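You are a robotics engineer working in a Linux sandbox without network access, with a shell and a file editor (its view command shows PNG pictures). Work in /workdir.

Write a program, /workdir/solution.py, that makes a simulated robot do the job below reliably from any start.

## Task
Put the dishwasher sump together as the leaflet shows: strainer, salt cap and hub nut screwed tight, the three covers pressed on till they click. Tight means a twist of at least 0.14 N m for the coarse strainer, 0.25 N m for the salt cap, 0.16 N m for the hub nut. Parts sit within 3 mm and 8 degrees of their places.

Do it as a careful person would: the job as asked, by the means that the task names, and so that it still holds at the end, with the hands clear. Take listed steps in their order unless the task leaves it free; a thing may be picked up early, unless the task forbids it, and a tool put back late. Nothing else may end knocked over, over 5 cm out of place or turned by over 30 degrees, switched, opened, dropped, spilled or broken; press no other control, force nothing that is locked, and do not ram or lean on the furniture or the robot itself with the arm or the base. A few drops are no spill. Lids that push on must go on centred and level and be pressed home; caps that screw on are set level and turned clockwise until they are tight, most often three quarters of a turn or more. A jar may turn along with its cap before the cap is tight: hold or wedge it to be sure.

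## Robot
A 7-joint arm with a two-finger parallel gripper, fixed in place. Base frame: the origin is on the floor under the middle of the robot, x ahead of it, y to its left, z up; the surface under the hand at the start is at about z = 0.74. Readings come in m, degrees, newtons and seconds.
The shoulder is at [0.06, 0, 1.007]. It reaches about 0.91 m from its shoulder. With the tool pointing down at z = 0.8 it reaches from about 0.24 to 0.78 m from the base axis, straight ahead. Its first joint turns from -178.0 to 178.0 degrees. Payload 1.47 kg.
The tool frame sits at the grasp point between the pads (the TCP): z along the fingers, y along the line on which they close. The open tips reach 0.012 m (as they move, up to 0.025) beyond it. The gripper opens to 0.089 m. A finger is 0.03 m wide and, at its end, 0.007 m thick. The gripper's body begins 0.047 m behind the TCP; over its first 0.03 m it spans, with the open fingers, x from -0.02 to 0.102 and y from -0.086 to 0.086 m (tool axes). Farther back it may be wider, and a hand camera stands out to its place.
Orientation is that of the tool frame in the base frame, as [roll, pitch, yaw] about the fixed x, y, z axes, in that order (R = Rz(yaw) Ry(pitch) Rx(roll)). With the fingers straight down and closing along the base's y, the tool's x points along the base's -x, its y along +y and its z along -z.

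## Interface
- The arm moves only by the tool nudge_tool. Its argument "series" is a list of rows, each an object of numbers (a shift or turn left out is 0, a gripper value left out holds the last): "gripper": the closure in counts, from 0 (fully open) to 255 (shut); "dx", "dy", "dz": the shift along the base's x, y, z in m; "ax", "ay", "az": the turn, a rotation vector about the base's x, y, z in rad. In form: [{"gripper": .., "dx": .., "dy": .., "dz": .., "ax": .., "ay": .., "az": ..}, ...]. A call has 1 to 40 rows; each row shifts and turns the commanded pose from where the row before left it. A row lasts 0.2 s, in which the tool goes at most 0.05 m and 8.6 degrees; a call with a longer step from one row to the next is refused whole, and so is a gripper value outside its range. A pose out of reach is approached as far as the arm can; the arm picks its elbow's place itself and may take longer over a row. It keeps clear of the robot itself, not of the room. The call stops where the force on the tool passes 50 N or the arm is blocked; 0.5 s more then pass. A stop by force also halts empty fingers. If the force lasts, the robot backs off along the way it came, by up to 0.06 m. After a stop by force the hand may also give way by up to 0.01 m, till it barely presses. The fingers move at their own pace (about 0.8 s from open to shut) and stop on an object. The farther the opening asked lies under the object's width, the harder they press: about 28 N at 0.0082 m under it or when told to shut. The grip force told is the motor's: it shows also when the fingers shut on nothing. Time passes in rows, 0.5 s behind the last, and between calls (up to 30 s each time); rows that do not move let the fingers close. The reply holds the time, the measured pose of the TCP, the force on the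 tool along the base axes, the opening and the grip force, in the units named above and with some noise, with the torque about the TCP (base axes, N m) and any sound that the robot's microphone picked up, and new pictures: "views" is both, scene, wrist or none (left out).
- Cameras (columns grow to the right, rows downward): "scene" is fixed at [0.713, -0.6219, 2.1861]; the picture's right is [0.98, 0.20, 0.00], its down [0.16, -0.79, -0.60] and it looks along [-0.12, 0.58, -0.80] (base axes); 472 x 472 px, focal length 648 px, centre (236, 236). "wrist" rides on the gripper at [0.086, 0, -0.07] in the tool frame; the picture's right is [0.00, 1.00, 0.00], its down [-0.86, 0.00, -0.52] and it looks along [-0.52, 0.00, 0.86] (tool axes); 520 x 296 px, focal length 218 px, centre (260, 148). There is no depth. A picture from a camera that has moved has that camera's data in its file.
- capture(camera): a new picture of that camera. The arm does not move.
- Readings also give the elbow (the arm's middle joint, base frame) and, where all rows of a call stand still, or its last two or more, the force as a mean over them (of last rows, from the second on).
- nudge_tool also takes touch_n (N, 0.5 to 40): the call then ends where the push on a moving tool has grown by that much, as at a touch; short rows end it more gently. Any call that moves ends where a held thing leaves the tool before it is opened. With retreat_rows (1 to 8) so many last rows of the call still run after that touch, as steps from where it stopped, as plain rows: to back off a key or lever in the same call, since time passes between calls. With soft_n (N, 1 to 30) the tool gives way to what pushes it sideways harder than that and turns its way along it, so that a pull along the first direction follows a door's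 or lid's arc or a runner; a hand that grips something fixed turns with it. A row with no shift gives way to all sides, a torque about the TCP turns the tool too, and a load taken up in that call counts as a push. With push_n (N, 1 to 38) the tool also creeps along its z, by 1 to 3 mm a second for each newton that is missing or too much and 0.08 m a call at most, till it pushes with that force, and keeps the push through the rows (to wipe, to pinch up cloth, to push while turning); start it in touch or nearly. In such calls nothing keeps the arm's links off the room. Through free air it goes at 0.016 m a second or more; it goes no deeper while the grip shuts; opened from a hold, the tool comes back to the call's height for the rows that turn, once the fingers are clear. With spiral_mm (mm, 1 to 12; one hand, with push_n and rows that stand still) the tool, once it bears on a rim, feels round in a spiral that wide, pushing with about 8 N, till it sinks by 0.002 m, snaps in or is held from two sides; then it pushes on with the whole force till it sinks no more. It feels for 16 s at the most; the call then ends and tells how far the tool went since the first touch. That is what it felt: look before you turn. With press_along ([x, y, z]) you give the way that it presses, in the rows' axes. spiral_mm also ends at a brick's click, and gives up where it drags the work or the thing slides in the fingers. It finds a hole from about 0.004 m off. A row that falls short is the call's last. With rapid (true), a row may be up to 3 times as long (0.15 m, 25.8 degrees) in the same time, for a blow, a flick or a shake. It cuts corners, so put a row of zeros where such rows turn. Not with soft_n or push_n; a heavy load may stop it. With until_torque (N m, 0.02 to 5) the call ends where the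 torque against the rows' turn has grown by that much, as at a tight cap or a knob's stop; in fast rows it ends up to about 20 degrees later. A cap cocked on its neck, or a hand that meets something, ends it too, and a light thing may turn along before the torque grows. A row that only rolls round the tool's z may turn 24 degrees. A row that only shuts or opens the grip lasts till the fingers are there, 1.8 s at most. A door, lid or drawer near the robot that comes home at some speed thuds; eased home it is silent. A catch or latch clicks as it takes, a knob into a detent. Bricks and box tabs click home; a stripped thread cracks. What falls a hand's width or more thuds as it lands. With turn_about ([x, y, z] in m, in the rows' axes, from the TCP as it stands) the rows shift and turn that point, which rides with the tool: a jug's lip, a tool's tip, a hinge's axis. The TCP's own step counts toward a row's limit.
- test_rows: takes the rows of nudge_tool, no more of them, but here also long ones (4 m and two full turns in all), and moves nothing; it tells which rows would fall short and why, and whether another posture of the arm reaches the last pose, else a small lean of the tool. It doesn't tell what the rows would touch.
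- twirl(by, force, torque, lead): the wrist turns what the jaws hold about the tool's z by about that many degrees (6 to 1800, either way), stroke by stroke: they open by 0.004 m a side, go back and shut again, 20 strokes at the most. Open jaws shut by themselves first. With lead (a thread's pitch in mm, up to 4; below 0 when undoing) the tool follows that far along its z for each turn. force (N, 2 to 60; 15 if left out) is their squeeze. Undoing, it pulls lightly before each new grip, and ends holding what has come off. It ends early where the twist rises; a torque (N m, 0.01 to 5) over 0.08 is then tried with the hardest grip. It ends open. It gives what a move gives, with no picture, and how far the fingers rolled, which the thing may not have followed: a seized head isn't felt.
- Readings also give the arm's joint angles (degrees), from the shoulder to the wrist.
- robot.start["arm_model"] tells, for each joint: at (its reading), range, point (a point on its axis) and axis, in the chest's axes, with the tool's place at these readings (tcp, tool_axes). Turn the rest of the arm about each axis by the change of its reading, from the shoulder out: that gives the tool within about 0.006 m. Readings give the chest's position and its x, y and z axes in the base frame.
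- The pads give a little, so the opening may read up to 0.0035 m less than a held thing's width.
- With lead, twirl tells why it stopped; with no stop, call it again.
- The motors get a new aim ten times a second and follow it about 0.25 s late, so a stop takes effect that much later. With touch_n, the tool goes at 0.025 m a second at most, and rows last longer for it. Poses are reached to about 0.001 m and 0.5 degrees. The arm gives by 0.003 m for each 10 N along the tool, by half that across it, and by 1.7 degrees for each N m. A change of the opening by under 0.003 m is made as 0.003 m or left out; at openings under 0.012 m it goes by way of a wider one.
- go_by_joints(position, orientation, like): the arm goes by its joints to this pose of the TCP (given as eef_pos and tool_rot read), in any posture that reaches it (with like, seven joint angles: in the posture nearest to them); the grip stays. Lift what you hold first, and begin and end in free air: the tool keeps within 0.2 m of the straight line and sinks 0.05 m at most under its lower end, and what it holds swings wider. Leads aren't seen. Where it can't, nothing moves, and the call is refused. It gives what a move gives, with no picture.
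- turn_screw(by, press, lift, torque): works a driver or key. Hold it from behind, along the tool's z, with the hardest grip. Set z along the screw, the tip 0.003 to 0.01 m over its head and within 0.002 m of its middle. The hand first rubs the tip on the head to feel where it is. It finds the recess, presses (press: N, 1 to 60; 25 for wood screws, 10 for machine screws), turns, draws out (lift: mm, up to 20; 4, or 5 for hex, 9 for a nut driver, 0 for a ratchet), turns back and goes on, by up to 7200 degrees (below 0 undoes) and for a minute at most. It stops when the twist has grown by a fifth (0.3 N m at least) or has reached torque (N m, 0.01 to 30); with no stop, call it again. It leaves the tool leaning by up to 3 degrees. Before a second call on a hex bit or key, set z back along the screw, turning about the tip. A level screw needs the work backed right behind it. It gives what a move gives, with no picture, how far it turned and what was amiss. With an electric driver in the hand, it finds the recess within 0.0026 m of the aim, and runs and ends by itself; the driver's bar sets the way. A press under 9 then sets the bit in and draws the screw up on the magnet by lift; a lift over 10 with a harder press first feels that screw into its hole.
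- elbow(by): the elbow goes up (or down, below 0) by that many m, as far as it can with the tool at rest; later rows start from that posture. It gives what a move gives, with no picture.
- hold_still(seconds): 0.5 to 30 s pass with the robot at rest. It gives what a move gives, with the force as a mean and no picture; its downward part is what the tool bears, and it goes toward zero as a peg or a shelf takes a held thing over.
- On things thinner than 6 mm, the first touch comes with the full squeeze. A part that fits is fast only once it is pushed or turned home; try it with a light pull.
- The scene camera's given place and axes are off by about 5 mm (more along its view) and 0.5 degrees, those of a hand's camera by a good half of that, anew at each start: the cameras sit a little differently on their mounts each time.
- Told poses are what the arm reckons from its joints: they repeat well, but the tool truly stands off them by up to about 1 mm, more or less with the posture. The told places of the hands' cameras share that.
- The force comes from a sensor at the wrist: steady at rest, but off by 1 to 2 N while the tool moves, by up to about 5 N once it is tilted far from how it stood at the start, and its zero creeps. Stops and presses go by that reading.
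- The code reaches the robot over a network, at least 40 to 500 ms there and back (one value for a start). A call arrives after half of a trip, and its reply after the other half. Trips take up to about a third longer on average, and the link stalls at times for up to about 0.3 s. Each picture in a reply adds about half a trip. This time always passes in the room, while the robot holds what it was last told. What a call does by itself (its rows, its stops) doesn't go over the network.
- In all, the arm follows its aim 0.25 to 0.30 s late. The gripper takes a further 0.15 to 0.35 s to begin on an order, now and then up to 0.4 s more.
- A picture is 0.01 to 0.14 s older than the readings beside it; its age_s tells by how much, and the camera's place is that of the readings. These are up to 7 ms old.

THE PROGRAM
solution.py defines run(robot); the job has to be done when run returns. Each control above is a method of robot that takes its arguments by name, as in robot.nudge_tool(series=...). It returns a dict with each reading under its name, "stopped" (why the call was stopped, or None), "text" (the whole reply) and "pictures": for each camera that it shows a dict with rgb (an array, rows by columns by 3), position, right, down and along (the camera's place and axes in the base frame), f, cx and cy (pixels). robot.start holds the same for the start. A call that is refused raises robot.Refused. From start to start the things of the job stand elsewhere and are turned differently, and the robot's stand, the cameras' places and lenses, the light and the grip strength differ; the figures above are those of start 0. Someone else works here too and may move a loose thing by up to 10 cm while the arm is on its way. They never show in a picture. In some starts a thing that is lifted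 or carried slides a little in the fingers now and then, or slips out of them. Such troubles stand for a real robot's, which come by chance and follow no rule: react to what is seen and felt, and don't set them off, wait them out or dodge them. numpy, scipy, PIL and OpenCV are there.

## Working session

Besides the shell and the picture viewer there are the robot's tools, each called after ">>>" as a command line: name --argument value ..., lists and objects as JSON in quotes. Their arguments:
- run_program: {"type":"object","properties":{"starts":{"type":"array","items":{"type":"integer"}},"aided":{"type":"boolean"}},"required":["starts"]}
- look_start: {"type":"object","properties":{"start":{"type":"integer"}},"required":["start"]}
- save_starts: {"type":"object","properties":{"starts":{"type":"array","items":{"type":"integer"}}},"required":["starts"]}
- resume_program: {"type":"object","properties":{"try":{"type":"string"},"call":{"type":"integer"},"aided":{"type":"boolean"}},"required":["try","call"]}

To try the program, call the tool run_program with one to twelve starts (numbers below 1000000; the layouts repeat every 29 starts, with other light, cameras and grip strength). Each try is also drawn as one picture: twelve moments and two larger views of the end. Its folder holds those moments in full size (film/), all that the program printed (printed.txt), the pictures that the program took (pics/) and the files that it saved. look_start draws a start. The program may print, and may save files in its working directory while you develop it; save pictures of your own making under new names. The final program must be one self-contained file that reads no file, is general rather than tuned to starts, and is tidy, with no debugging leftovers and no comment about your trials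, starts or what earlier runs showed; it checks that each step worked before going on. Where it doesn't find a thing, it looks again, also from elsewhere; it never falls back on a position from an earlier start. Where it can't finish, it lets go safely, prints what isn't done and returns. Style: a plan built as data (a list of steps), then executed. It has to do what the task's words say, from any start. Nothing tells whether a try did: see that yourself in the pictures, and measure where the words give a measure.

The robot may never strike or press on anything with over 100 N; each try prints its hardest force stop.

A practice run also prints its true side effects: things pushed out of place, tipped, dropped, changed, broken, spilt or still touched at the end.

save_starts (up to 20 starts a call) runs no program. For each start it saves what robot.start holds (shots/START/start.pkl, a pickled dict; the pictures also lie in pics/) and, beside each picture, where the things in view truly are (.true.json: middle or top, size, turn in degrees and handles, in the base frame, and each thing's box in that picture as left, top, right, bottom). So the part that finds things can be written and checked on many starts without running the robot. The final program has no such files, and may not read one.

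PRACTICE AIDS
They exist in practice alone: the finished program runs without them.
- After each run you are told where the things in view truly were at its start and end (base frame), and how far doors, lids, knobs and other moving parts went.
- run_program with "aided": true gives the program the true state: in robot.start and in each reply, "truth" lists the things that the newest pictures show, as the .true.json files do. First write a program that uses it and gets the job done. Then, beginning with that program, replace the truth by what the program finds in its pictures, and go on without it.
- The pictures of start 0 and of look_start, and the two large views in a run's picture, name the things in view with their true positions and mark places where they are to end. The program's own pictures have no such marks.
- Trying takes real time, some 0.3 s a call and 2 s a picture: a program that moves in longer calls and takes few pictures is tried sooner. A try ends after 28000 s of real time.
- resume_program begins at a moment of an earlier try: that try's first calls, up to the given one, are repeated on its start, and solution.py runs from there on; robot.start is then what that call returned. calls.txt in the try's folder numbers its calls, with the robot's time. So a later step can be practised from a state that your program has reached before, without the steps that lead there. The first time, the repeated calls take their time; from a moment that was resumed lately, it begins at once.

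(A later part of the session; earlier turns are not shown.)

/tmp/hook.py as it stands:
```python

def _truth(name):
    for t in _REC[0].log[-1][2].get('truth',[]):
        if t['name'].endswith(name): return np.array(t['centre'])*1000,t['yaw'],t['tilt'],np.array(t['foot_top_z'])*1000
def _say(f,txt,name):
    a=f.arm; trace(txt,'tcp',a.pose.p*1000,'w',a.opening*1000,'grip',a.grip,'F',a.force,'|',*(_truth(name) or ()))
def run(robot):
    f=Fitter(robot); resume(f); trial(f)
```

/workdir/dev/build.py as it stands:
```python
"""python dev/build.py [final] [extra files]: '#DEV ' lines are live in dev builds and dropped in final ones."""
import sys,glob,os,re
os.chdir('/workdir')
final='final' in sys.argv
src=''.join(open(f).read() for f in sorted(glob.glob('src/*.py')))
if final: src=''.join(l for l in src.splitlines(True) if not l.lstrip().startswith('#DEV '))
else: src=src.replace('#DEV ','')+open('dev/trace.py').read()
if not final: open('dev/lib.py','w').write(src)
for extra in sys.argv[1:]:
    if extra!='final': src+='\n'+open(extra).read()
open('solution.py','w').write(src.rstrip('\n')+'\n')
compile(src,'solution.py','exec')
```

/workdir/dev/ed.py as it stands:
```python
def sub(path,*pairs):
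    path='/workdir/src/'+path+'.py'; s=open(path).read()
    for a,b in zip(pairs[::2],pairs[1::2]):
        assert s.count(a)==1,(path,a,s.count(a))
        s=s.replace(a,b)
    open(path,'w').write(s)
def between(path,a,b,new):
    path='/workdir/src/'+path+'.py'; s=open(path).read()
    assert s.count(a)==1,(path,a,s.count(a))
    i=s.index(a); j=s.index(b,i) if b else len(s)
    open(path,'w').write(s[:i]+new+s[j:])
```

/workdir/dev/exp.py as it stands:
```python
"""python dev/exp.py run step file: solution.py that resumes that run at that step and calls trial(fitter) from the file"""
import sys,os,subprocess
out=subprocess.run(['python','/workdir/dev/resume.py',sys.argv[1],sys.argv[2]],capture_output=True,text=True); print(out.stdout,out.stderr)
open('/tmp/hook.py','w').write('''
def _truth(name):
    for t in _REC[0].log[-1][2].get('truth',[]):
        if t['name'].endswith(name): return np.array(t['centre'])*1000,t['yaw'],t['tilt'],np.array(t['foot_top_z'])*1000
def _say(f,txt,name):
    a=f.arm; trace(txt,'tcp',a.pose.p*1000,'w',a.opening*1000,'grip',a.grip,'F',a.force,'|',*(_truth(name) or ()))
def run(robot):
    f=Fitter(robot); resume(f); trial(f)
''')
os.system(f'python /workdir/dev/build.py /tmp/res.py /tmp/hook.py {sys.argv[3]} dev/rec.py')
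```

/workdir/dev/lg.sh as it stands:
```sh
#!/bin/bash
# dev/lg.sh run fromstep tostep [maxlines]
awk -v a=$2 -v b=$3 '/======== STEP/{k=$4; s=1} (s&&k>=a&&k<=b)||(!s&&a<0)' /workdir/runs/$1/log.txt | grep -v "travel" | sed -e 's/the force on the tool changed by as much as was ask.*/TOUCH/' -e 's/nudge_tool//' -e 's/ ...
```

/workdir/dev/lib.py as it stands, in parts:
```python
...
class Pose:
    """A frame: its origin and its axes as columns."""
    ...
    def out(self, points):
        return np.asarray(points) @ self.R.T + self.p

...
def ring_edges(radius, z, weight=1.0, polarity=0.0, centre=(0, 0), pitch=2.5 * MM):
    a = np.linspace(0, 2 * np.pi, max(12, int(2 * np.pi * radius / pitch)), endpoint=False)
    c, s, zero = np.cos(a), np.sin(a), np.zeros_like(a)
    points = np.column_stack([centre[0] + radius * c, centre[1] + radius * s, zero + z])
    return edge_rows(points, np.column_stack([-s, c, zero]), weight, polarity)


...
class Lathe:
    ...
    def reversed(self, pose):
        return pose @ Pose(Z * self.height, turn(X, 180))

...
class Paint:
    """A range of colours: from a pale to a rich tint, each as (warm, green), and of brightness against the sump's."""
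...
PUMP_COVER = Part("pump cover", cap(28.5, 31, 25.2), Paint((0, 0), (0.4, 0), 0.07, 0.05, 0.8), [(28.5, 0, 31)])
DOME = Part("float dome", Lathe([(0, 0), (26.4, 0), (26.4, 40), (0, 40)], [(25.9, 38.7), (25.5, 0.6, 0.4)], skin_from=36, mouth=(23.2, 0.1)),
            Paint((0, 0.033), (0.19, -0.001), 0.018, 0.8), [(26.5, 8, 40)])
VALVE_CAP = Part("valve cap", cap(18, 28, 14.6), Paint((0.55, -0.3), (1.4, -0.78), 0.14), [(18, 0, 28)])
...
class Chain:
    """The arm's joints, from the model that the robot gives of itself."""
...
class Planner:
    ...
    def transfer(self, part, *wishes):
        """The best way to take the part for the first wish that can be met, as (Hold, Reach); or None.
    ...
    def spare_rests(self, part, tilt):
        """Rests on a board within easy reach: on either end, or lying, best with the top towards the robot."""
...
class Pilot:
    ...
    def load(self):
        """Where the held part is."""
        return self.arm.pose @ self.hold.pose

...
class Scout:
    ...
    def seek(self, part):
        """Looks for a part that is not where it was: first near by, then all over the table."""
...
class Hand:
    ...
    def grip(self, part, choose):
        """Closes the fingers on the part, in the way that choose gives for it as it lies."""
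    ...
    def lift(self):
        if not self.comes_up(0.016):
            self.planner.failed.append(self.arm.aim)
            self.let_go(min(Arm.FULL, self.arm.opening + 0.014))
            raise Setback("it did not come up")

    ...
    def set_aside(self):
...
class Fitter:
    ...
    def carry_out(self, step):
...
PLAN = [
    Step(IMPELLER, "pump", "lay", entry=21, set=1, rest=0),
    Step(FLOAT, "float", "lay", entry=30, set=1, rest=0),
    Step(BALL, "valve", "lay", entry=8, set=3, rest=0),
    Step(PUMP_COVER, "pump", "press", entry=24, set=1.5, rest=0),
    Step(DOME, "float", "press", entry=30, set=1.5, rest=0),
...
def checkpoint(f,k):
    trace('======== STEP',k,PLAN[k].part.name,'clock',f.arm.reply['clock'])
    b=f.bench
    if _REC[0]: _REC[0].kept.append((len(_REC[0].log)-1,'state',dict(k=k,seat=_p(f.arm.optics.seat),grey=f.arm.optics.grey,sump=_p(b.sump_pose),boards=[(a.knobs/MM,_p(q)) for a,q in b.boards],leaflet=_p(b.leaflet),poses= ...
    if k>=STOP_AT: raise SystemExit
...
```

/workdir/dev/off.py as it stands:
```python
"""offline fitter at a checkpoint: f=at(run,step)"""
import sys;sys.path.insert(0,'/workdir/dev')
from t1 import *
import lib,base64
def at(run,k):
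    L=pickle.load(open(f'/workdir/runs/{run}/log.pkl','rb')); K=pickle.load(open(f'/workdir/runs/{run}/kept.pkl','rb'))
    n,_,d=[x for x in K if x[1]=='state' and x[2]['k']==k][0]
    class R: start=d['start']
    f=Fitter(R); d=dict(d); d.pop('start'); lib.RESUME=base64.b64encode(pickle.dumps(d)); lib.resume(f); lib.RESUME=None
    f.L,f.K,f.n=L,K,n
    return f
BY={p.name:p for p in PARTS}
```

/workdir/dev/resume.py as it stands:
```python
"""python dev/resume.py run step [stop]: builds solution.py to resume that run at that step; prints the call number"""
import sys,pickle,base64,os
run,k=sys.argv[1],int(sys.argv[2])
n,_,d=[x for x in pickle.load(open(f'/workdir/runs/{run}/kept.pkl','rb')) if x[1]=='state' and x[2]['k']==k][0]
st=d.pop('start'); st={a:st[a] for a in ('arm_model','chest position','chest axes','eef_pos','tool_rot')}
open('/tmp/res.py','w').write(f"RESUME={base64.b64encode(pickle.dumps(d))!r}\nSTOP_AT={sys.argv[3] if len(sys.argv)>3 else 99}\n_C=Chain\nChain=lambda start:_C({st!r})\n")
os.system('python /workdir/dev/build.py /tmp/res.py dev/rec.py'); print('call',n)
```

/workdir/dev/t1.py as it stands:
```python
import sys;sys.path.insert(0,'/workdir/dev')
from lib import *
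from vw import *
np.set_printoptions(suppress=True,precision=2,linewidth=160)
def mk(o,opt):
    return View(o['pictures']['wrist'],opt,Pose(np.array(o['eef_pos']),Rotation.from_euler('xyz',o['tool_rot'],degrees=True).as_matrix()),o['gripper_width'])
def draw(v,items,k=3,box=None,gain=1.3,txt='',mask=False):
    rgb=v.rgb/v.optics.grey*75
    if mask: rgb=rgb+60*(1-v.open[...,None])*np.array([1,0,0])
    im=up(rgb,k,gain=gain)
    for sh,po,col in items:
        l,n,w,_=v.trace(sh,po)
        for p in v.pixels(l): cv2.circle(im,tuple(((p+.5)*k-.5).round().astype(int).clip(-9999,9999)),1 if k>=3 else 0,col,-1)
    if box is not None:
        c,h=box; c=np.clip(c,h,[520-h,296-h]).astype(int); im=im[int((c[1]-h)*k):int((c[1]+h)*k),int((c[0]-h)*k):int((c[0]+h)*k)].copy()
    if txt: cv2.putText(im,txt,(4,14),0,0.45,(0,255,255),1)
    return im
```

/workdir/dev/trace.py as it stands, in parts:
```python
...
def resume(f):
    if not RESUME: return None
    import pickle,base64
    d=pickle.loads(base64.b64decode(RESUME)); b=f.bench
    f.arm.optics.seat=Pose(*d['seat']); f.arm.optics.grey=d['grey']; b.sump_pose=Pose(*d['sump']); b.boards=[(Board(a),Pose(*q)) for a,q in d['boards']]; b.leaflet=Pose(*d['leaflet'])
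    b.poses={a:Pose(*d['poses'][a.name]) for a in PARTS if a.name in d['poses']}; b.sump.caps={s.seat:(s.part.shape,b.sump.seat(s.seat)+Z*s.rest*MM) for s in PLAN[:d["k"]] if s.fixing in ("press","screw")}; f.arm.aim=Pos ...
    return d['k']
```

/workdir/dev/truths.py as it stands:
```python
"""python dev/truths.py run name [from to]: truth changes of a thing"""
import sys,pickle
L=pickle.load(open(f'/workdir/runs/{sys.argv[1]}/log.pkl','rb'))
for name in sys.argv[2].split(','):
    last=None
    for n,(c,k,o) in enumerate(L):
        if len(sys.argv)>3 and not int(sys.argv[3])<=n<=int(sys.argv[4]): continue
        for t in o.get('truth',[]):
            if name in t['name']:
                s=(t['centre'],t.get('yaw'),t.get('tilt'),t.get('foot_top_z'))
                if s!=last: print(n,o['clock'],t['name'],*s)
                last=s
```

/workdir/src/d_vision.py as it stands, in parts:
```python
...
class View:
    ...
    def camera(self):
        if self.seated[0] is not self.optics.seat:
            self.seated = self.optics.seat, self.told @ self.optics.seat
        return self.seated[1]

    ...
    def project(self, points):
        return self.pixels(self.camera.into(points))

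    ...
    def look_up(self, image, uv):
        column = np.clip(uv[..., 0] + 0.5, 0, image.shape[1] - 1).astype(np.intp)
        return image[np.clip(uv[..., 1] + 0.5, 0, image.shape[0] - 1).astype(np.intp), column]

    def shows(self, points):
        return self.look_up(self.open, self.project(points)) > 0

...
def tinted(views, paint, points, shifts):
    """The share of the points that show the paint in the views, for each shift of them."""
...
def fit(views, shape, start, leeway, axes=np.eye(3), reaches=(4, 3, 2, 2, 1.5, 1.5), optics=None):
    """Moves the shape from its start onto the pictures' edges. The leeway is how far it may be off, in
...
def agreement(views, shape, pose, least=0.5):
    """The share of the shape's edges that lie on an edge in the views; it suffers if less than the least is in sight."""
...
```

>>> resume_program --try "042_start112" --call 113 --aided true

```text
start 112: the program ran to its end; ended at 310 s after 35 calls; force stops 0; side effects: none; picture: runs/045_start112/film.png
truly, at the start (base frame, m): dishwasher sump middle [0.514, 0.288, 0.811], turned -51.0 degrees; valve ball middle [0.109, 0.421, 0.75], turned 68.0 degrees; pump impeller middle [0.185, 0.378, 0.76], turned 105.0 degrees; mesh filter middle [0.249, 0.296, 0.765], turned -174.0 degrees; flood float middle [0.313, 0.412, 0.763], turned -133.0 degrees; salt cap seal middle [0.604, 0.052, 0.763], turned -45.0 degrees; bearing ring middle [0.663, -0.006, 0.763], turned -45.0 degrees; spray arm middle [0.784, 0.006, 0.761], turned 45.0 degrees; thrust washer middle [0.73, 0.061, 0.762], turned -45.0 degrees; valve cap middle [0.229, 0.548, 0.766], turned -46.0 degrees; pump cover middle [0.281, 0.494, 0.767], turned -46.0 degrees; coarse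 strainer middle [0.383, 0.529, 0.78], turned -41.0 degrees; float dome middle [0.252, 0.661, 0.766], turned -1.0 degrees; salt cap middle [0.382, 0.15, 0.751], turned -43.0 degrees; hub nut middle [0.84, -0.033, 0.75], turned -107.0 degrees
truly, at the end (base frame, m): dishwasher sump middle [0.514, 0.288, 0.811], turned -51.0 degrees; mesh filter middle [0.249, 0.296, 0.765], turned -174.0 degrees; flood float middle [0.622, 0.248, 0.789], turned -168.0 degrees; salt cap seal middle [0.604, 0.052, 0.763], turned -45.0 degrees; bearing ring middle [0.663, -0.006, 0.763], turned -45.0 degrees; spray arm middle [0.784, 0.006, 0.761], turned 45.0 degrees; thrust washer middle [0.73, 0.061, 0.762], turned -45.0 degrees; valve cap middle [0.498, 0.404, 0.792], turned -130.0 degrees; pump cover middle [0.468, 0.252, 0.794], turned -105.0 degrees; coarse strainer middle [0.383, 0.529, 0.78], turned -41.0 degrees; float dome middle [0.623, 0.248, 0.798], turned -52.0 degrees; salt cap middle [0.382, 0.15, 0.751], turned -43.0 degrees; hub nut middle [0.84, -0.033, 0.75], turned -107.0 degrees; sump leaflet middle [0.731, 0.472, 0.873], turned -38.0 degrees; sump parts board middle [0.284, 0.49, 0.748], turned -46.0 degrees; dishtowel middle [0.404, 0.695, 0.768], its own corners [[0.359, 0.679, 0.741], [0.338, 0.743, 0.766], [0.327, 0.709, 0.768], [0.516, 0.639, 0.754]], 16% lying open
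valve cap: the arm stopped on its way (stopped in row 4: the held thing left the tool; the commanded pose is now the measured one)
```

```bash
cd /workdir && dev/lg.sh 045_start112 -1 20 60 | cut -c1-150
```

```text
[0] ======== STEP 5 valve cap clock 245.70
[0] plan valve cap lean 0.00 [-0. 0. 30.3] 0.00 50.00
[3] close look valve cap 0.96 [-0.8 0.2 -0.] 0.00 0.00
[6] gripped [-0.4 0.1 -0.2] 35.60 36.00 27.50 [0.5 -0.1 0.3]
[6] gauge valve cap 0.77 [-0.2 -0.3 0.] [-0. -0.2 -0.] 
[7] lifted True [0.1 -0.1 -0.1]
[8] {} -> [226.5 547.6 880.] F [0.39, -0.16, 0.41] Tz 0.00 w 0.00 19.30 [] row 4: the held thing left the tool; the commanded pose is 
[8] SETBACK valve cap the arm stopped on its way (stopped in row 4: the held thing left the tool; the commanded pose is now the measured one)
[15] board 1.48 1.53 [1.8 2.5 -0.] 0.14
[15] seen valve cap 0.84 [225.8 546.7 752.] 0.00
[15] plan valve cap lean 0.00 [0. -0. 30.3] 0.00 50.00
[18] close look valve cap 0.97 [-0. -0.2 0.] 0.00 0.00
[21] gripped [0.1 -0.3 -0.6] 35.20 36.00 27.10 [0.3 -0.2 0.4]
[21] gauge valve cap 0.72 [-0. -0.3 0.] [-0. -0.1 0.] 
[22] lifted True [0.2 -0.1 -0.2]
[25] gauge valve cap 0.78 [-0. 0. -0.4] [-0. 0.5 0.] 
[25] sump now 0.78 [-0.2 -1.1 0.] -0.03
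[27] {'touch_n': 4} -> [497.3 403.6 809.1] F [1.1, -0.1, 0.8] Tz 0.00 w 35.20 28.10 [] row 14: TOUCH
[27] down valve cap 1.72 [0.5 0.2] [1.1 -0.1 0.8]
[28] push -0.20 [0.9 -0.9 4.5] []
[29] push -0.30 [-0.2 -1.8 7.6] []
[30] push -0.40 [-0.7 -1.5 10.2] []
[31] {} -> [497.5 403.9 807.8] F [-2.33, -3.34, 13.87] Tz 0.02 w 35.20 27.70 ['heard: snap'] 
[31] push -1.30 [-2.3 -3.3 13.9] ['snap']
[35] sump now 0.77 [-0.3 0.3 -0.] 0.08
[35] ON SEAT valve cap 0.85 0.85 [-0.7 0.6 -0.3] 4.82
[35] ======== STEP 6 salt cap seal clock 310.00
[35] wall 50.58 cpu 2.34 MB 151.83 pics 10
```

```bash
cd /workdir && sed -i "s/f.arm.aim=Pose(\*d\['aim'\]);/f.arm.aim=Pose(*d['aim']) if np.linalg.norm(d['aim'][0]-f.arm.pose.p)<.01 else f.arm.pose;/" dev/trace.py && python dev/resume.py 042_start112 5 6
```

```text
call 113
```

>>> resume_program --try "042_start112" --call 127 --aided true

```text
start 112: the program ran to its end; ended at 474 s after 84 calls; force stops 0; side effects: none; picture: runs/046_start112/film.png
truly, at the start (base frame, m): dishwasher sump middle [0.514, 0.288, 0.811], turned -51.0 degrees; valve ball middle [0.109, 0.421, 0.75], turned 68.0 degrees; pump impeller middle [0.185, 0.378, 0.76], turned 105.0 degrees; mesh filter middle [0.249, 0.296, 0.765], turned -174.0 degrees; flood float middle [0.313, 0.412, 0.763], turned -133.0 degrees; salt cap seal middle [0.604, 0.052, 0.763], turned -45.0 degrees; bearing ring middle [0.663, -0.006, 0.763], turned -45.0 degrees; spray arm middle [0.784, 0.006, 0.761], turned 45.0 degrees; thrust washer middle [0.73, 0.061, 0.762], turned -45.0 degrees; valve cap middle [0.229, 0.548, 0.766], turned -46.0 degrees; pump cover middle [0.281, 0.494, 0.767], turned -46.0 degrees; coarse strainer middle [0.383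, 0.529, 0.78], turned -41.0 degrees; float dome middle [0.252, 0.661, 0.766], turned -1.0 degrees; salt cap middle [0.382, 0.15, 0.751], turned -43.0 degrees; hub nut middle [0.84, -0.033, 0.75], turned -107.0 degrees
truly, at the end (base frame, m): dishwasher sump middle [0.514, 0.288, 0.811], turned -51.0 degrees; mesh filter middle [0.249, 0.296, 0.765], turned -174.0 degrees; flood float middle [0.622, 0.248, 0.789], turned -168.0 degrees; salt cap seal middle [0.604, 0.052, 0.763], turned -45.0 degrees; bearing ring middle [0.663, -0.006, 0.763], turned -45.0 degrees; spray arm middle [0.784, 0.006, 0.761], turned 45.0 degrees; thrust washer middle [0.73, 0.061, 0.762], turned -45.0 degrees; valve cap middle [0.498, 0.404, 0.793], turned 11.0 degrees; pump cover middle [0.468, 0.252, 0.794], turned -105.0 degrees; coarse strainer middle [0.383, 0.529, 0.78], turned -41.0 degrees; float dome middle [0.623, 0.248, 0.798], turned -52.0 degrees; salt cap middle [0.382, 0.15, 0.751], turned -43.0 degrees; hub nut middle [0.84, -0.033, 0.75], turned -107.0 degrees; sump leaflet middle [0.731, 0.472, 0.873], turned -38.0 degrees; sump parts board middle [0.284, 0.49, 0.748], turned -46.0 degrees; dishtowel middle [0.404, 0.695, 0.768], its own corners [[0.359, 0.679, 0.741], [0.338, 0.743, 0.766], [0.327, 0.709, 0.768], [0.516, 0.639, 0.754]], 16% lying open
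valve cap: the fingers met something
```

```bash
cd /workdir && dev/lg.sh 046_start112 -1 20 60 | grep -v push | cut -c1-150
```

```text
[0] ======== STEP 5 valve cap clock 274.70
[0] plan valve cap lean 0.00 [-0. 0. 30.3] 0.00 50.00
[3] close look valve cap 0.02 [-1.1 -0. -0.] 0.00 0.00
[8] board 1.47 1.58 [-1.2 -0.4 -0.] 0.11
[8] seen valve cap 0.21 [307.4 713.9 756.1] 90.15
[28] seen valve cap 0.62 [553.2 456.3 740.1] 0.00
[28] REVERSED 180.00
[28] plan valve cap lean 45.00 [1.9 -0. 15.4] 1.18 50.00
[31] close look valve cap 0.80 [1.2 0.2 -3.] 178.04 180.00
[33] {'touch_n': 4} -> [520.5 431.8 803.8] F [-0.5, 0.3, 2.2] Tz -0.07 w 50.00 0.20 [] row 2: TOUCH
[33] SETBACK valve cap the fingers met something
[41] seen valve cap 0.65 [553.5 456.1 740.] 0.00
[41] REVERSED 180.00
[41] plan valve cap lean 45.00 [-2.1 0. 15.4] 2.88 50.00
[44] close look valve cap 0.78 [0.4 0.5 -1.8] 176.49 180.00
[47] gripped [-0.1 -0.5 0.6] 36.00 36.00 27.90 [0.1 0.5 0.6]
[47] gauge valve cap 0.65 [0.7 -0.6 0.1] [-0. -0.2 -2.6] 
[48] lifted True [0. 0. -0.2]
[52] {'touch_n': 4} -> [230.6 472.6 780.1] F [1.2, -0.1, 0.7] Tz -0.10 w 36.00 28.10 [] row 16: TOUCH
[60] board 1.32 1.36 [0.9 0.7 -0.] 0.27
[60] board 0.41 0.58 [-32.8 10.3 0.] 6.00
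[60] seen valve cap 0.65 [242.4 435.3 770.8] 90.55
[60] REVERSED 89.45
[60] plan valve cap lean 51.95 [8.5 0. 32.9] 0.78 50.00
[63] close look valve cap 0.84 [-0.1 0.7 -0.5] 89.64 89.45
[66] gripped [0.6 -0.4 -0.2] 35.20 36.00 27.70 [0.4 -0.2 0.4]
[66] gauge valve cap 0.73 [0.5 0.1 -0.1] [-0. 0. 0.7] 
[67] lifted True [-0.1 -0.3 -0.3]
[70] gauge valve cap 0.73 [0.2 -0. -2.1] [0. 1.9 -0.3] 
[70] sump now 0.63 [0.1 -1.7 0.] 0.42
[72] {'touch_n': 4} -> [491.1 414. 816.9] F [1.2, 0.5, 0.8] Tz -0.10 w 35.20 28.30 [] row 11: TOUCH
[72] down valve cap 9.11 [-0.4 0.5] [1.2 0.5 0.8]
[74] {'touch_n': 4} -> [491.7 417.7 808.8] F [1.2, 0.1, 2.4] Tz -0.12 w 35.20 27.60 [] row 3: TOUCH
[74] down valve cap 0.99 [0.4 4.3] [1.2 0.1 2.4]
[81] {'touch_n': 4} -> [495.8 402.8 831.] F [1.0, 0.0, 0.5] Tz 0.01 w 0.00 6.70 ['heard: snap'] row 17: TOUCH
[84] sump now 0.66 [-0.8 0.5 0.] -0.23
[84] ON SEAT valve cap 0.95 0.95 [-0.4 0.4 0.1] 0.47
[84] ======== STEP 6 salt cap seal clock 473.40
[84] wall 178.92 cpu 45.65 MB 205.21 pics 30
```

```bash
cd /workdir && cat > /tmp/flip2.py <<'E'
def trial(f):
    global hollowness
    b,h,pl=f.bench,f.hand,f.planner; keepit=hollowness; hollowness=lambda *a:0.0
    for part in (PUMP_COVER,DOME):
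        b.poses[part]=part.shape.reversed(b.poses[part]); f.scout.doubted.add(part); f.scout.sights[part]=[]
        for stage in range(3):
            h.grip(part,lambda:pl.transfer(part,(pl.spare_rests(part,0),np.inf,bool),(pl.spare_rests(part,90),np.inf,bool))); h.lift(); h.set_aside(); _say(f,'PUT '+part.name,part.name)
            if b.poses[part].tilt<20: break
    hollowness=keepit; f.scout.doubted.clear()
    f.scout.seek(DOME)
    for k in (3,4):
        checkpoint(f,k); f.carry_out(PLAN[k]); _say(f,'END',PLAN[k].part.name)
E
python dev/exp.py 042_start120 3 /tmp/flip2.py
```

```text
call 67
 
```

>>> resume_program --try "042_start120" --call 67 --aided true

```text
start 120: the program crashed; ended at 406 s after 85 calls; force stops 0; side effects: none; picture: runs/047_start120/film.png
truly, at the start (base frame, m): dishwasher sump middle [0.512, 0.286, 0.811], turned -45.0 degrees; pump impeller middle [0.275, 0.228, 0.752], turned 51.0 degrees; mesh filter middle [0.335, 0.591, 0.771], turned 103.0 degrees; flood float middle [0.344, 0.249, 0.751], turned 28.0 degrees; salt cap seal middle [0.593, 0.028, 0.763], turned -43.0 degrees; bearing ring middle [0.654, -0.029, 0.763], turned -43.0 degrees; spray arm middle [0.84, -0.086, 0.756], turned -45.0 degrees; thrust washer middle [0.718, 0.041, 0.762], turned -43.0 degrees; valve cap middle [0.224, 0.535, 0.766], turned -43.0 degrees; pump cover middle [0.279, 0.484, 0.767], turned -43.0 degrees; coarse strainer middle [0.315, 0.377, 0.78], turned -48.0 degrees; float dome middle [0.127, 0.581, 0.76], turned -109.0 degrees; salt cap middle [0.683, 0.164, 0.763], turned 65.0 degrees; hub nut middle [0.494, 0.029, 0.75], turned 7.0 degrees
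truly, at the end (base frame, m): dishwasher sump middle [0.512, 0.286, 0.811], turned -45.0 degrees; valve ball middle [0.484, 0.399, 0.788], turned 120.0 degrees; pump impeller middle [0.47, 0.245, 0.79], turned 30.0 degrees; mesh filter middle [0.335, 0.591, 0.771], turned 103.0 degrees; flood float middle [0.625, 0.257, 0.789], turned 6.0 degrees; salt cap seal middle [0.593, 0.028, 0.763], turned -43.0 degrees; bearing ring middle [0.654, -0.029, 0.763], turned -43.0 degrees; spray arm middle [0.84, -0.086, 0.756], turned -45.0 degrees; thrust washer middle [0.718, 0.041, 0.762], turned -43.0 degrees; valve cap middle [0.224, 0.535, 0.766], turned -43.0 degrees; pump cover middle [0.215, 0.437, 0.767], turned -38.0 degrees; coarse strainer middle [0.315, 0.377, 0.78], turned -48.0 degrees; float dome middle [0.653, 0.07, 0.772], turned -111.0 degrees; salt cap middle [0.683, 0.164, 0.763], turned 65.0 degrees; hub nut middle [0.494, 0.029, 0.75], turned 7.0 degrees; sump parts board middle [0.282, 0.48, 0.748], turned -43.0 degrees
Traceback (most recent call last):
  File "solution.py", line 2070, in run
    try: _run(robot)
         ~~~~^^^^^^^
  File "solution.py", line 2034, in run
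    f=Fitter(robot); resume(f); trial(f)
                                ~~~~~^^^
  File "solution.py", line 2045, in trial
    f.scout.seek(DOME)
    ~~~~~~~~~~~~^^^^^^
  File "solution.py", line 1456, in seek
    raise Setback("it is not to be seen")
<run_path>.Setback: it is not to be seen
```

```bash
cd /workdir && dev/lg.sh 047_start120 -1 20 130 | grep -v "push\|lifted\|board\|TOUCH" | cut -c1-150
```

```text
[0] plan pump cover lean 52.50 [8.3 0. 8.] 0.66 71.00
[3] close look pump cover 0.57 [0.2 0.8 -1.3] 177.62 180.00
[6] gripped [0. 0.1 -1.2] 56.80 57.00 27.60 [0. -0.1 0.6]
[6] gauge pump cover 0.38 [0.1 -0. 0.1] [0. -0.1 0.] 
[8] REFUSED go_by_joints it found no way there; nothing moved
[8] REFUSED go_by_joints it found no way there; nothing moved
[16] PUT pump cover tcp [230.7 478.8 832.5] w 88.80 grip 0.10 F [0.4 0. 1.2] | [217. 435. 781.] -20.00 90 [749. 812.]
[16] plan pump cover lean 52.30 [13.4 0. 27.7] 0.53 71.00
[19] close look pump cover 0.75 [2.9 1.4 1.] 90.19 89.80
[22] gripped [-0.6 0.5 -0.1] 56.30 57.00 27.30 [0.1 -0.4 0.8]
[22] gauge pump cover 0.82 [-0.8 -0.1 -0.3] [0. -1.2 -0.3] 
[30] PUT pump cover tcp [235.1 469.1 824.5] w 88.50 grip 0.10 F [0.7 -0.3 0.9] | [215. 437. 767.] -38.00 180 [752. 783.]
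[30] plan float dome lean 52.50 [15. 0. 1.5] 0.58 67.00
[33] close look float dome 0.80 [-0.4 1.2 -0.6] 179.29 180.00
[36] gripped [-0.1 -0.2 0.6] 52.10 53.00 28.00 [-0.1 -0.7 0.3]
[36] gauge float dome 0.60 [0.6 0.3 0.1] [0. -0.1 0.9] 
[44] PUT float dome tcp [352.4 493.4 831.3] w 88.50 grip 0.00 F [0.6 -0.7 0.4] | [312. 482. 778.] 108.00 90 [747. 809.]
[44] plan float dome lean 44.97 [21. -0. 33.1] 0.24 67.00
[47] close look float dome 0.61 [0.9 0.9 -2.4] 88.73 89.97
[50] gripped [-0.3 0.2 -0.8] 52.10 53.00 27.50 [0.2 -0.6 0.]
[50] gauge float dome 0.63 [-1.4 -0.7 -0.3] [0. 0.5 -2.5] 
[58] PUT float dome tcp [632.2 30.9 828.3] w 87.90 grip 0.10 F [-0.1 -1. 0.1] | [653. 70. 772.] -111.00 180 [752. 792.]
[63] seen float dome 0.27 [500.7 168.8 777.9] 0.00
[83] seen float dome 0.31 [331.2 792. 740.] 0.00
[83] Traceback (most recent call last):
 File "solution.py", line 2070, in run
 try: _run(robot)
 ~~~~^^^^^^^
 File "solution.py", line 2034, in run
 f=Fitter(robot); resume(f); trial(f)
 ~~~~~^^^
 File "solution.py", line 2045, in trial
 f.scout.seek(DOME)
 ~~~~~~~~~~~~^^^^^^
 File "solution.py", line 1456, in seek
 raise Setback("it is not to be seen")
<run_path>.Setback: it is not to be seen

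[83] wall 195.87 cpu 66.49 MB 222.25 pics 29
```

```bash
cd /workdir && cat > /tmp/d.py <<'E'
import sys;sys.path.insert(0,'/workdir/dev')
from off import *
for run,base in (('043_start107','042_start107'),('047_start120','042_start120')):
    f=at(base,3); opt=f.arm.optics; L=pickle.load(open(f'/workdir/runs/{run}/log.pkl','rb')); sh=DOME.shape
    for n,(nm,k,o) in enumerate(L):
        t=[t for t in o.get('truth',[]) if t['name']=='float dome']
        if 'wrist' not in o.get('pictures',{}) or not t or t[0]['tilt']!=180: continue
        v=mk(o,opt); c=np.array(t[0]['centre']); d=np.linalg.norm(c-v.camera.p)
        if d>.45 or not v.shows(c): continue
        up=fit([v],sh,Pose(c-Z*.02),(1,1,.2,0,0,0)); inv=sh.reversed(up)
        col=lambda P:np.median(np.float32(v.look_up(v.colour,v.project(P))),0)
        print(run[:3],n,'d %.2f'%d,'disc',col(inv.out(sh.skin)),'top',col(up.out(sh.skin)),'rim',col(inv.out(ring_edges(.0248,0)[:,:3])),'tint %.2f %.2f'%tuple(tinted([v],DOME.paint,p.out(sh.skin),np.zeros((1,3)))[0] for p in (inv,up)),'agree %.2f %.2f'%(agreement([v],sh,inv),agreement([v],sh,up)),'hollow %.2f'%hollowness(v,sh,inv))
E
python /tmp/d.py
```

```text
043 57 d 0.16 disc [0.98 0.21 0.01] top [0.82 0.11 0.01] rim [1.01 0.07 0.02] tint 0.25 0.63 agree 0.42 0.39 hollow 0.00
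043 60 d 0.20 disc [ 1.06  0.24 -0.01] top [0.99 0.32 0.01] rim [1.14 0.21 0.01] tint 0.15 0.09 agree 0.73 0.63 hollow 1.00
043 63 d 0.20 disc [ 1.05  0.26 -0.01] top [ 1.04  0.26 -0.01] rim [ 1.11  0.23 -0.  ] tint 0.09 0.18 agree 0.61 0.67 hollow 0.95
043 66 d 0.16 disc [1.12 0.24 0.  ] top [1.2  0.31 0.01] rim [1.24 0.25 0.01] tint 0.14 0.12 agree 0.57 0.62 hollow 0.36
043 69 d 0.21 disc [ 1.06  0.23 -0.  ] top [1.06 0.28 0.01] rim [1.14 0.27 0.  ] tint 0.24 0.07 agree 0.63 0.72 hollow 0.94
043 78 d 0.25 disc [1.04 0.18 0.02] top [1.3  0.04 0.03] rim [1.26 0.05 0.02] tint 0.35 0.73 agree 0.36 0.34 hollow 0.00
043 82 d 0.28 disc [1.07 0.15 0.01] top [0.87 0.07 0.02] rim [1.07 0.06 0.02] tint 0.57 0.76 agree 0.34 0.34 hollow 0.00
043 88 d 0.23 disc [ 1.08  0.24 -0.01] top [ 1.04  0.26 -0.  ] rim [1.15 0.21 0.  ] tint 0.38 0.17 agree 0.77 0.72 hollow 0.77
043 91 d 0.23 disc [1.08 0.14 0.01] top [1.14 0.12 0.01] rim [1.07 0.21 0.01] tint 0.79 0.00 agree 0.75 0.61 hollow 0.00
043 98 d 0.26 disc [0.23 0.4  0.  ] top [0.96 0.04 0.03] rim [1.05 0.04 0.03] tint 0.09 0.69 agree 0.33 0.23 hollow 0.00
043 102 d 0.30 disc [1.19 0.14 0.01] top [1.11 0.04 0.04] rim [1.07 0.04 0.02] tint 0.44 0.62 agree 0.42 0.49 hollow 0.00
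043 108 d 0.22 disc [ 1.16  0.24 -0.01] top [1.14 0.26 0.  ] rim [1.21 0.24 0.  ] tint 0.38 0.17 agree 0.82 0.83 hollow 0.97
047 58 d 0.16 disc [1.4  0.09 0.01] top [1.6  0.03 0.04] rim [1.61 0.04 0.03] tint 0.78 0.46 agree 0.61 0.47 hollow 0.00
047 61 d 0.28 disc [ 1.44  0.26 -0.01] top [ 1.41  0.26 -0.  ] rim [1.51 0.32 0.  ] tint 0.00 0.02 agree 0.77 0.72 hollow 0.22
047 63 d 0.28 disc [ 1.34  0.29 -0.02] top [ 1.29  0.27 -0.01] rim [ 1.32  0.2  -0.  ] tint 0.05 0.11 agree 0.80 0.82 hollow 0.08
047 67 d 0.32 disc [1.44 0.27 0.  ] top [1.53 0.37 0.01] rim [1.63 0.32 0.  ] tint 0.13 0.08 agree 0.67 0.69 hollow 0.18
047 69 d 0.31 disc [ 1.52  0.28 -0.02] top [ 1.43  0.29 -0.01] rim [ 1.57  0.27 -0.  ] tint 0.09 0.01 agree 0.76 0.76 hollow 0.20
047 71 d 0.35 disc [ 1.2   0.2  -0.01] top [ 1.19  0.19 -0.01] rim [ 1.27  0.18 -0.01] tint 0.36 0.42 agree 0.78 0.75 hollow 0.25
047 75 d 0.31 disc [ 1.41  0.23 -0.  ] top [ 1.42  0.28 -0.  ] rim [ 1.51  0.24 -0.  ] tint 0.14 0.08 agree 0.70 0.74 hollow 0.06
```

```bash
cd /workdir && python - <<'E'
import sys; sys.path.insert(0,'/workdir/dev')
from ed import *
sub('c_parts','Paint((0, 0.033), (0.19, -0.001), 0.018, 0.8)','Paint((0, 0.033), (0.29, -0.014), 0.019, 0.8)')
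E
python dev/build.py dev/rec.py; python /tmp/d.py | grep -o "^...... ...... \|tint.........." | paste - - | head -20 | tr '\n' ';'; cat dev/replay.py dev/falsepos.py
```

```text
043 57 d 0.16 	tint 0.55 0.65;043 60 d 0.20 	tint 0.63 0.26;043 63 d 0.20 	tint 0.72 0.70;043 66 d 0.16 	tint 0.54 0.51;043 69 d 0.21 	tint 0.67 0.40;043 78 d 0.25 	tint 0.46 0.76;043 82 d 0.28 	tint 0.65 0.78;043 88 d 0.23 	tint 0.84 0.72;043 91 d 0.23 	tint 0.83 0.00;043 98 d 0.26 	tint 0.20 0.72;tint 0.52 0.67	tint 0.85 0.73;047 58 d 0.16 	tint 0.79 0.48;047 61 d 0.28 	tint 0.67 0.57;047 63 d 0.28 	tint 0.59 0.79;047 67 d 0.32 	tint 0.50 0.28;047 69 d 0.31 	tint 0.46 0.55;047 71 d 0.35 	tint 0.62 0.68;047 75 d 0.31 	tint 0.71 0.40;"""python dev/replay.py runs: redo the survey on logged replies, compare with truth"""
import sys;sys.path.insert(0,'/workdir/dev')
from t1 import *
import lib,time,resource
for run in sys.argv[1:]:
    L=pickle.load(open(f'/workdir/runs/{run}/log.pkl','rb'))[:40]
    class R:
        start=L[0][2]; n=0
        class Refused(Exception): pass
        def __getattr__(s,name):
            def g(**k):
                s.n+=1; assert L[s.n][0]==name,(s.n,name); return L[s.n][2]
            return g
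    r=R(); f=Fitter(r); t0=time.time(); f.scout.survey([s.part for s in PLAN])
    T={}
    for _,_,o in L[:r.n+1]:
        for t in o.get('truth',[]): T[t['name']]=t
    s=run[4:]
    for part in PARTS:
        q=f.bench.poses.get(part); t=T.get(part.name)
        if q is None or t is None: s+=f' {part.name}:{q is not None}/{t is not None}'; continue
        e=np.linalg.norm(q.out(part.shape.middle)-t['centre'])*1000; a=0 if part is BALL else abs(q.tilt-t['tilt'])
        if e>3 or min(a,abs(180-a))>5: s+=f' {part.name}[{e:.0f}mm {q.tilt:.0f}/{t["tilt"]}]'
    print(s,f'{time.time()-t0:.0f}s',resource.getrusage(0).ru_maxrss//1024,'MB',flush=True)
import sys;sys.path.insert(0,'/workdir/dev')
from off import *
import collections
D=collections.defaultdict(list)
for run in sys.argv[1:]:
    for k in range(1,14):
        f=at(run,k); st=PLAN[k]; part=st.part; f.arm.note(f.L[f.n][2]); v=f.arm.view(); f.fast=True
        seat=f.bench.seat(st.seat)
        if not v.shows(seat.p[None]+Z*st.rest*MM).all(): continue
        f.bench.poses[part]=seat
        poses,rises,leeway=f.sittings(st); shape=f.bench.showing(part,poses[0])
        _,pose=search([v],shape,poses,rises[:,None]*Z*MM,0.3*MM)[0]; pose=fit([v],shape,pose,leeway)
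        D[part.name].append(((round(f.bench.merit(part,[v],pose,True),2),round(f.bench.merit(part,[v],pose),2)),bool(f.sits(st,pose,st.rest))))
for k,v in D.items(): print(k,[f"{m[0]:.2f}/{m[1]:.2f}{'*'*s}" for m,s in sorted(v,reverse=True)[:4]])
```

```bash
cd /workdir && nproc && ls -d runs/042_* runs/039_* runs/037_* | xargs -n1 basename | xargs -P4 -n2 sh -c 'python dev/replay.py "$@" 2>&1 | tail -2' _ ; cat runs/047_start120/calls.txt | sed -n '120,130p' | cut -c1-100
```

```text
2
start67 66s 235 MB
start70 57s 250 MB
start63 63s 233 MB
start64 64s 247 MB
start65 66s 236 MB
start66 64s 256 MB
                  ~~~~^^^^^^^^^^^^^^^^^^^^^^^^^^^^^^^^^^^^^
FileNotFoundError: [Errno 2] No such file or directory: '/workdir/runs/039_start102/log.pkl'
start59 64s 236 MB
start61 71s 248 MB
start76 60s 233 MB
start82 64s 257 MB
                  ~~~~^^^^^^^^^^^^^^^^^^^^^^^^^^^^^^^^^^^^^
FileNotFoundError: [Errno 2] No such file or directory: '/workdir/runs/039_start91/log.pkl'
start100 spray arm[3mm 20/20] thrust washer[3mm 0/0] hub nut[3mm 0/0] 59s 234 MB
start101 65s 246 MB
start104 60s 236 MB
start105 68s 286 MB
start87 thrust washer[3mm 0/0] 60s 233 MB
start88 66s 243 MB
                  ~~~~^^^^^^^^^^^^^^^^^^^^^^^^^^^^^^^^^^^^^
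FileNotFoundError: [Errno 2] No such file or directory: '/workdir/runs/039_start98/log.pkl'
start109 62s 235 MB
start112 63s 251 MB
start107 66s 235 MB
start108 71s 244 MB
start114 64s 233 MB
start115 68s 258 MB
start117 68s 237 MB
start120 40s 247 MB
start127 33s 232 MB
start131 30s 244 MB
120 351.7 s go_by_joints
121 353.8 s nudge_tool
122 357.4 s nudge_tool
123 359.1 s nudge_tool
124 360.5 s nudge_tool
125 361.8 s nudge_tool
126 363.3 s nudge_tool
127 365.6 s go_by_joints
128 367.6 s nudge_tool
129 368.9 s go_by_joints
130 370.1 s nudge_tool
```

```bash
cd /workdir && cat > /tmp/flip3.py <<'E'
def trial(f):
    b=f.bench
    b.poses[PUMP_COVER]=Pose(np.array([.215,.437,.752])); b.poses[DOME]=Pose(np.array([.64,.08,.752]))
    f.scout.seek(DOME)
    for k in (3,4):
        checkpoint(f,k); f.carry_out(PLAN[k]); _say(f,'END',PLAN[k].part.name)
E
python dev/exp.py 042_start120 3 /tmp/flip3.py
```

```text
call 67
 
```

>>> resume_program --try "047_start120" --call 125 --aided true

```text
start 120: the program ran to its end; ended at 604 s after 107 calls; force stops 0; side effects: none; picture: runs/048_start120/film.png
truly, at the start (base frame, m): dishwasher sump middle [0.512, 0.286, 0.811], turned -45.0 degrees; pump impeller middle [0.275, 0.228, 0.752], turned 51.0 degrees; mesh filter middle [0.335, 0.591, 0.771], turned 103.0 degrees; flood float middle [0.344, 0.249, 0.751], turned 28.0 degrees; salt cap seal middle [0.593, 0.028, 0.763], turned -43.0 degrees; bearing ring middle [0.654, -0.029, 0.763], turned -43.0 degrees; spray arm middle [0.84, -0.086, 0.756], turned -45.0 degrees; thrust washer middle [0.718, 0.041, 0.762], turned -43.0 degrees; valve cap middle [0.224, 0.535, 0.766], turned -43.0 degrees; pump cover middle [0.279, 0.484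, 0.767], turned -43.0 degrees; coarse strainer middle [0.315, 0.377, 0.78], turned -48.0 degrees; float dome middle [0.127, 0.581, 0.76], turned -109.0 degrees; salt cap middle [0.683, 0.164, 0.763], turned 65.0 degrees; hub nut middle [0.494, 0.029, 0.75], turned 7.0 degrees
truly, at the end (base frame, m): dishwasher sump middle [0.512, 0.286, 0.811], turned -45.0 degrees; valve ball middle [0.484, 0.399, 0.788], turned 120.0 degrees; mesh filter middle [0.335, 0.591, 0.771], turned 103.0 degrees; flood float middle [0.625, 0.257, 0.789], turned 6.0 degrees; salt cap seal middle [0.593, 0.028, 0.763], turned -43.0 degrees; bearing ring middle [0.654, -0.029, 0.763], turned -43.0 degrees; spray arm middle [0.84, -0.086, 0.756], turned -45.0 degrees; thrust washer middle [0.718, 0.041, 0.762], turned -43.0 degrees; valve cap middle [0.224, 0.535, 0.766], turned -43.0 degrees; pump cover middle [0.471, 0.245, 0.794], turned -124.0 degrees; coarse strainer middle [0.315, 0.377, 0.78], turned -48.0 degrees; float dome middle [0.625, 0.257, 0.798], turned -110.0 degrees; salt cap middle [0.683, 0.164, 0.763], turned 65.0 degrees; hub nut middle [0.494, 0.029, 0.75], turned 7.0 degrees; sump leaflet middle [0.745, 0.486, 0.873], turned -41.0 degrees; spray arm board middle [0.712, 0.047, 0.752], turned -43.0 degrees
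```

```bash
cd /workdir && dev/lg.sh 048_start120 -1 20 130 | grep -v "push\|lifted\|board\|TOUCH\|gripped\|sump now" | cut -c1-130
```

```text
[5] seen float dome 0.62 [655.8 73. 752.2] 0.00
[5] REVERSED 180.00
[5] ======== STEP 3 pump cover clock 363.10
[5] plan pump cover lean 0.00 [0. 0. 30.9] 0.00 71.00
[8] close look pump cover 0.22 [1.4 1.4 -0.] 0.00 0.00
[13] seen pump cover 0.60 [210.9 425.3 780.2] 90.21
[13] plan pump cover lean 37.71 [-16.3 -0. 24.9] 0.00 71.00
[16] close look pump cover 0.61 [0.3 -0.8 -0.4] 86.15 90.21
[19] gauge pump cover 0.91 [-0.6 -0.1 0.3] [0. -0.3 0.7] 
[32] seen pump cover 0.79 [314.4 482.8 752.1] 0.00
[32] plan pump cover lean 0.00 [0. 0. 30.9] 0.00 71.00
[35] close look pump cover 0.95 [-0.8 -0.8 -0.1] 0.00 0.00
[38] gauge pump cover 0.81 [-0.2 -0.1 -0.3] [0. 0.1 -0.] 
[42] gauge pump cover 0.76 [-0. -0.5 -0.1] [0. 0.2 0.] 
[44] down pump cover 1.34 [0.2 0.] [0.3 -1.1 0.2]
[49] {} -> [471.6 244.2 808.3] F [-3.2, -2.88, 19.1] Tz 0.03 w 56.00 27.80 ['heard: snap'] 
[53] ON SEAT pump cover 0.84 0.84 [-0.2 0.1 -0.5] 0.17
[53] END tcp [471.3 243.9 863.2] w 87.90 grip 0.10 F [-0.1 -0.9 0.3] | [471. 245. 794.] -124.00 0 [778. 809.]
[53] ======== STEP 4 float dome clock 464.00
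[53] plan float dome lean 52.50 [11. 0. 6.5] 0.55 67.00
[56] close look float dome 0.75 [2.4 -0.3 1.2] 176.87 180.00
[59] gauge float dome 0.56 [2.2 -0. 0.1] [-0. -0.2 -0.1] 
[72] seen float dome 0.56 [222.7 453.1 780.] 90.46
[72] plan float dome lean 52.96 [18.6 -0. 35.2] 0.59 67.00
[75] close look float dome 0.59 [-1.2 1.5 2.6] 95.08 90.46
[78] gauge float dome 0.69 [-0.1 0.1 0.] [-0. 0.1 0.2] 
[80] REFUSED go_by_joints it found no way there; nothing moved
[80] REFUSED go_by_joints it found no way there; nothing moved
[84] gauge float dome 0.61 [-0.1 0.6 -2.] [-0. -0.6 2.4] other 
[86] down float dome 7.89 [0.1 -0.1] [0.3 -2. 0.2]
[88] down float dome 2.58 [-0.1 -2.8] [0.4 -1.1 1.7]
[102] {} -> [626.8 256.2 842.3] F [-3.02, -2.67, 20.93] Tz 0.01 w 0.00 0.30 ['heard: snap'] 
[105] ON SEAT float dome 0.87 0.51 [-0.4 0.5 -1.1] 1.33
[105] END tcp [626.1 256.1 897.2] w 88.80 grip 0.10 F [0.2 -1.3 0.6] | [625. 257. 798.] -110.00 0 [778. 818.]
[105] wall 271.35 cpu 43.13 MB 176.25 pics 28
```

```bash
cd /workdir && python dev/truths.py 048_start120 "pump cover" 0 16 | head; python - <<'E'
import sys;sys.path.insert(0,'/workdir/dev')
from off import *
f=at('042_start120',3); opt=f.arm.optics; L=pickle.load(open('/workdir/runs/047_start120/log.pkl','rb')); sh=PUMP_COVER.shape
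for n,(nm,k,o) in enumerate(L):
    t=[t for t in o.get('truth',[]) if t['name']=='pump cover']
    if 'wrist' not in o.get('pictures',{}) or not t or t[0]['tilt']!=180: continue
    v=mk(o,opt); c=np.array(t[0]['centre']); d=np.linalg.norm(c-v.camera.p)
    if d>.4 or not v.shows(c): continue
    up=fit([v],sh,Pose(c-sh.middle),(2,2,.2,0,0,0)); inv=sh.reversed(up)
    print(n,'d %.2f'%d,'agree %.2f %.2f'%(agreement([v],sh,inv),agreement([v],sh,up)),'hollow %.2f'%hollowness(v,sh,inv))
E
```

```text
0 354.5 pump cover [0.216, 0.439, 0.78] -22.0 90 [0.746, 0.813]
30 d 0.16 agree 0.64 0.73 hollow 0.00
40 d 0.23 agree 0.54 0.55 hollow 0.00
44 d 0.27 agree 0.59 0.58 hollow 0.00
65 d 0.38 agree 0.70 0.78 hollow 0.29
77 d 0.35 agree 0.78 0.75 hollow 0.35
81 d 0.32 agree 0.79 0.79 hollow 0.43
83 d 0.32 agree 0.71 0.78 hollow 0.43
```

```bash
cd /workdir && python dev/build.py dev/rec.py
```

```text
(no output)
```

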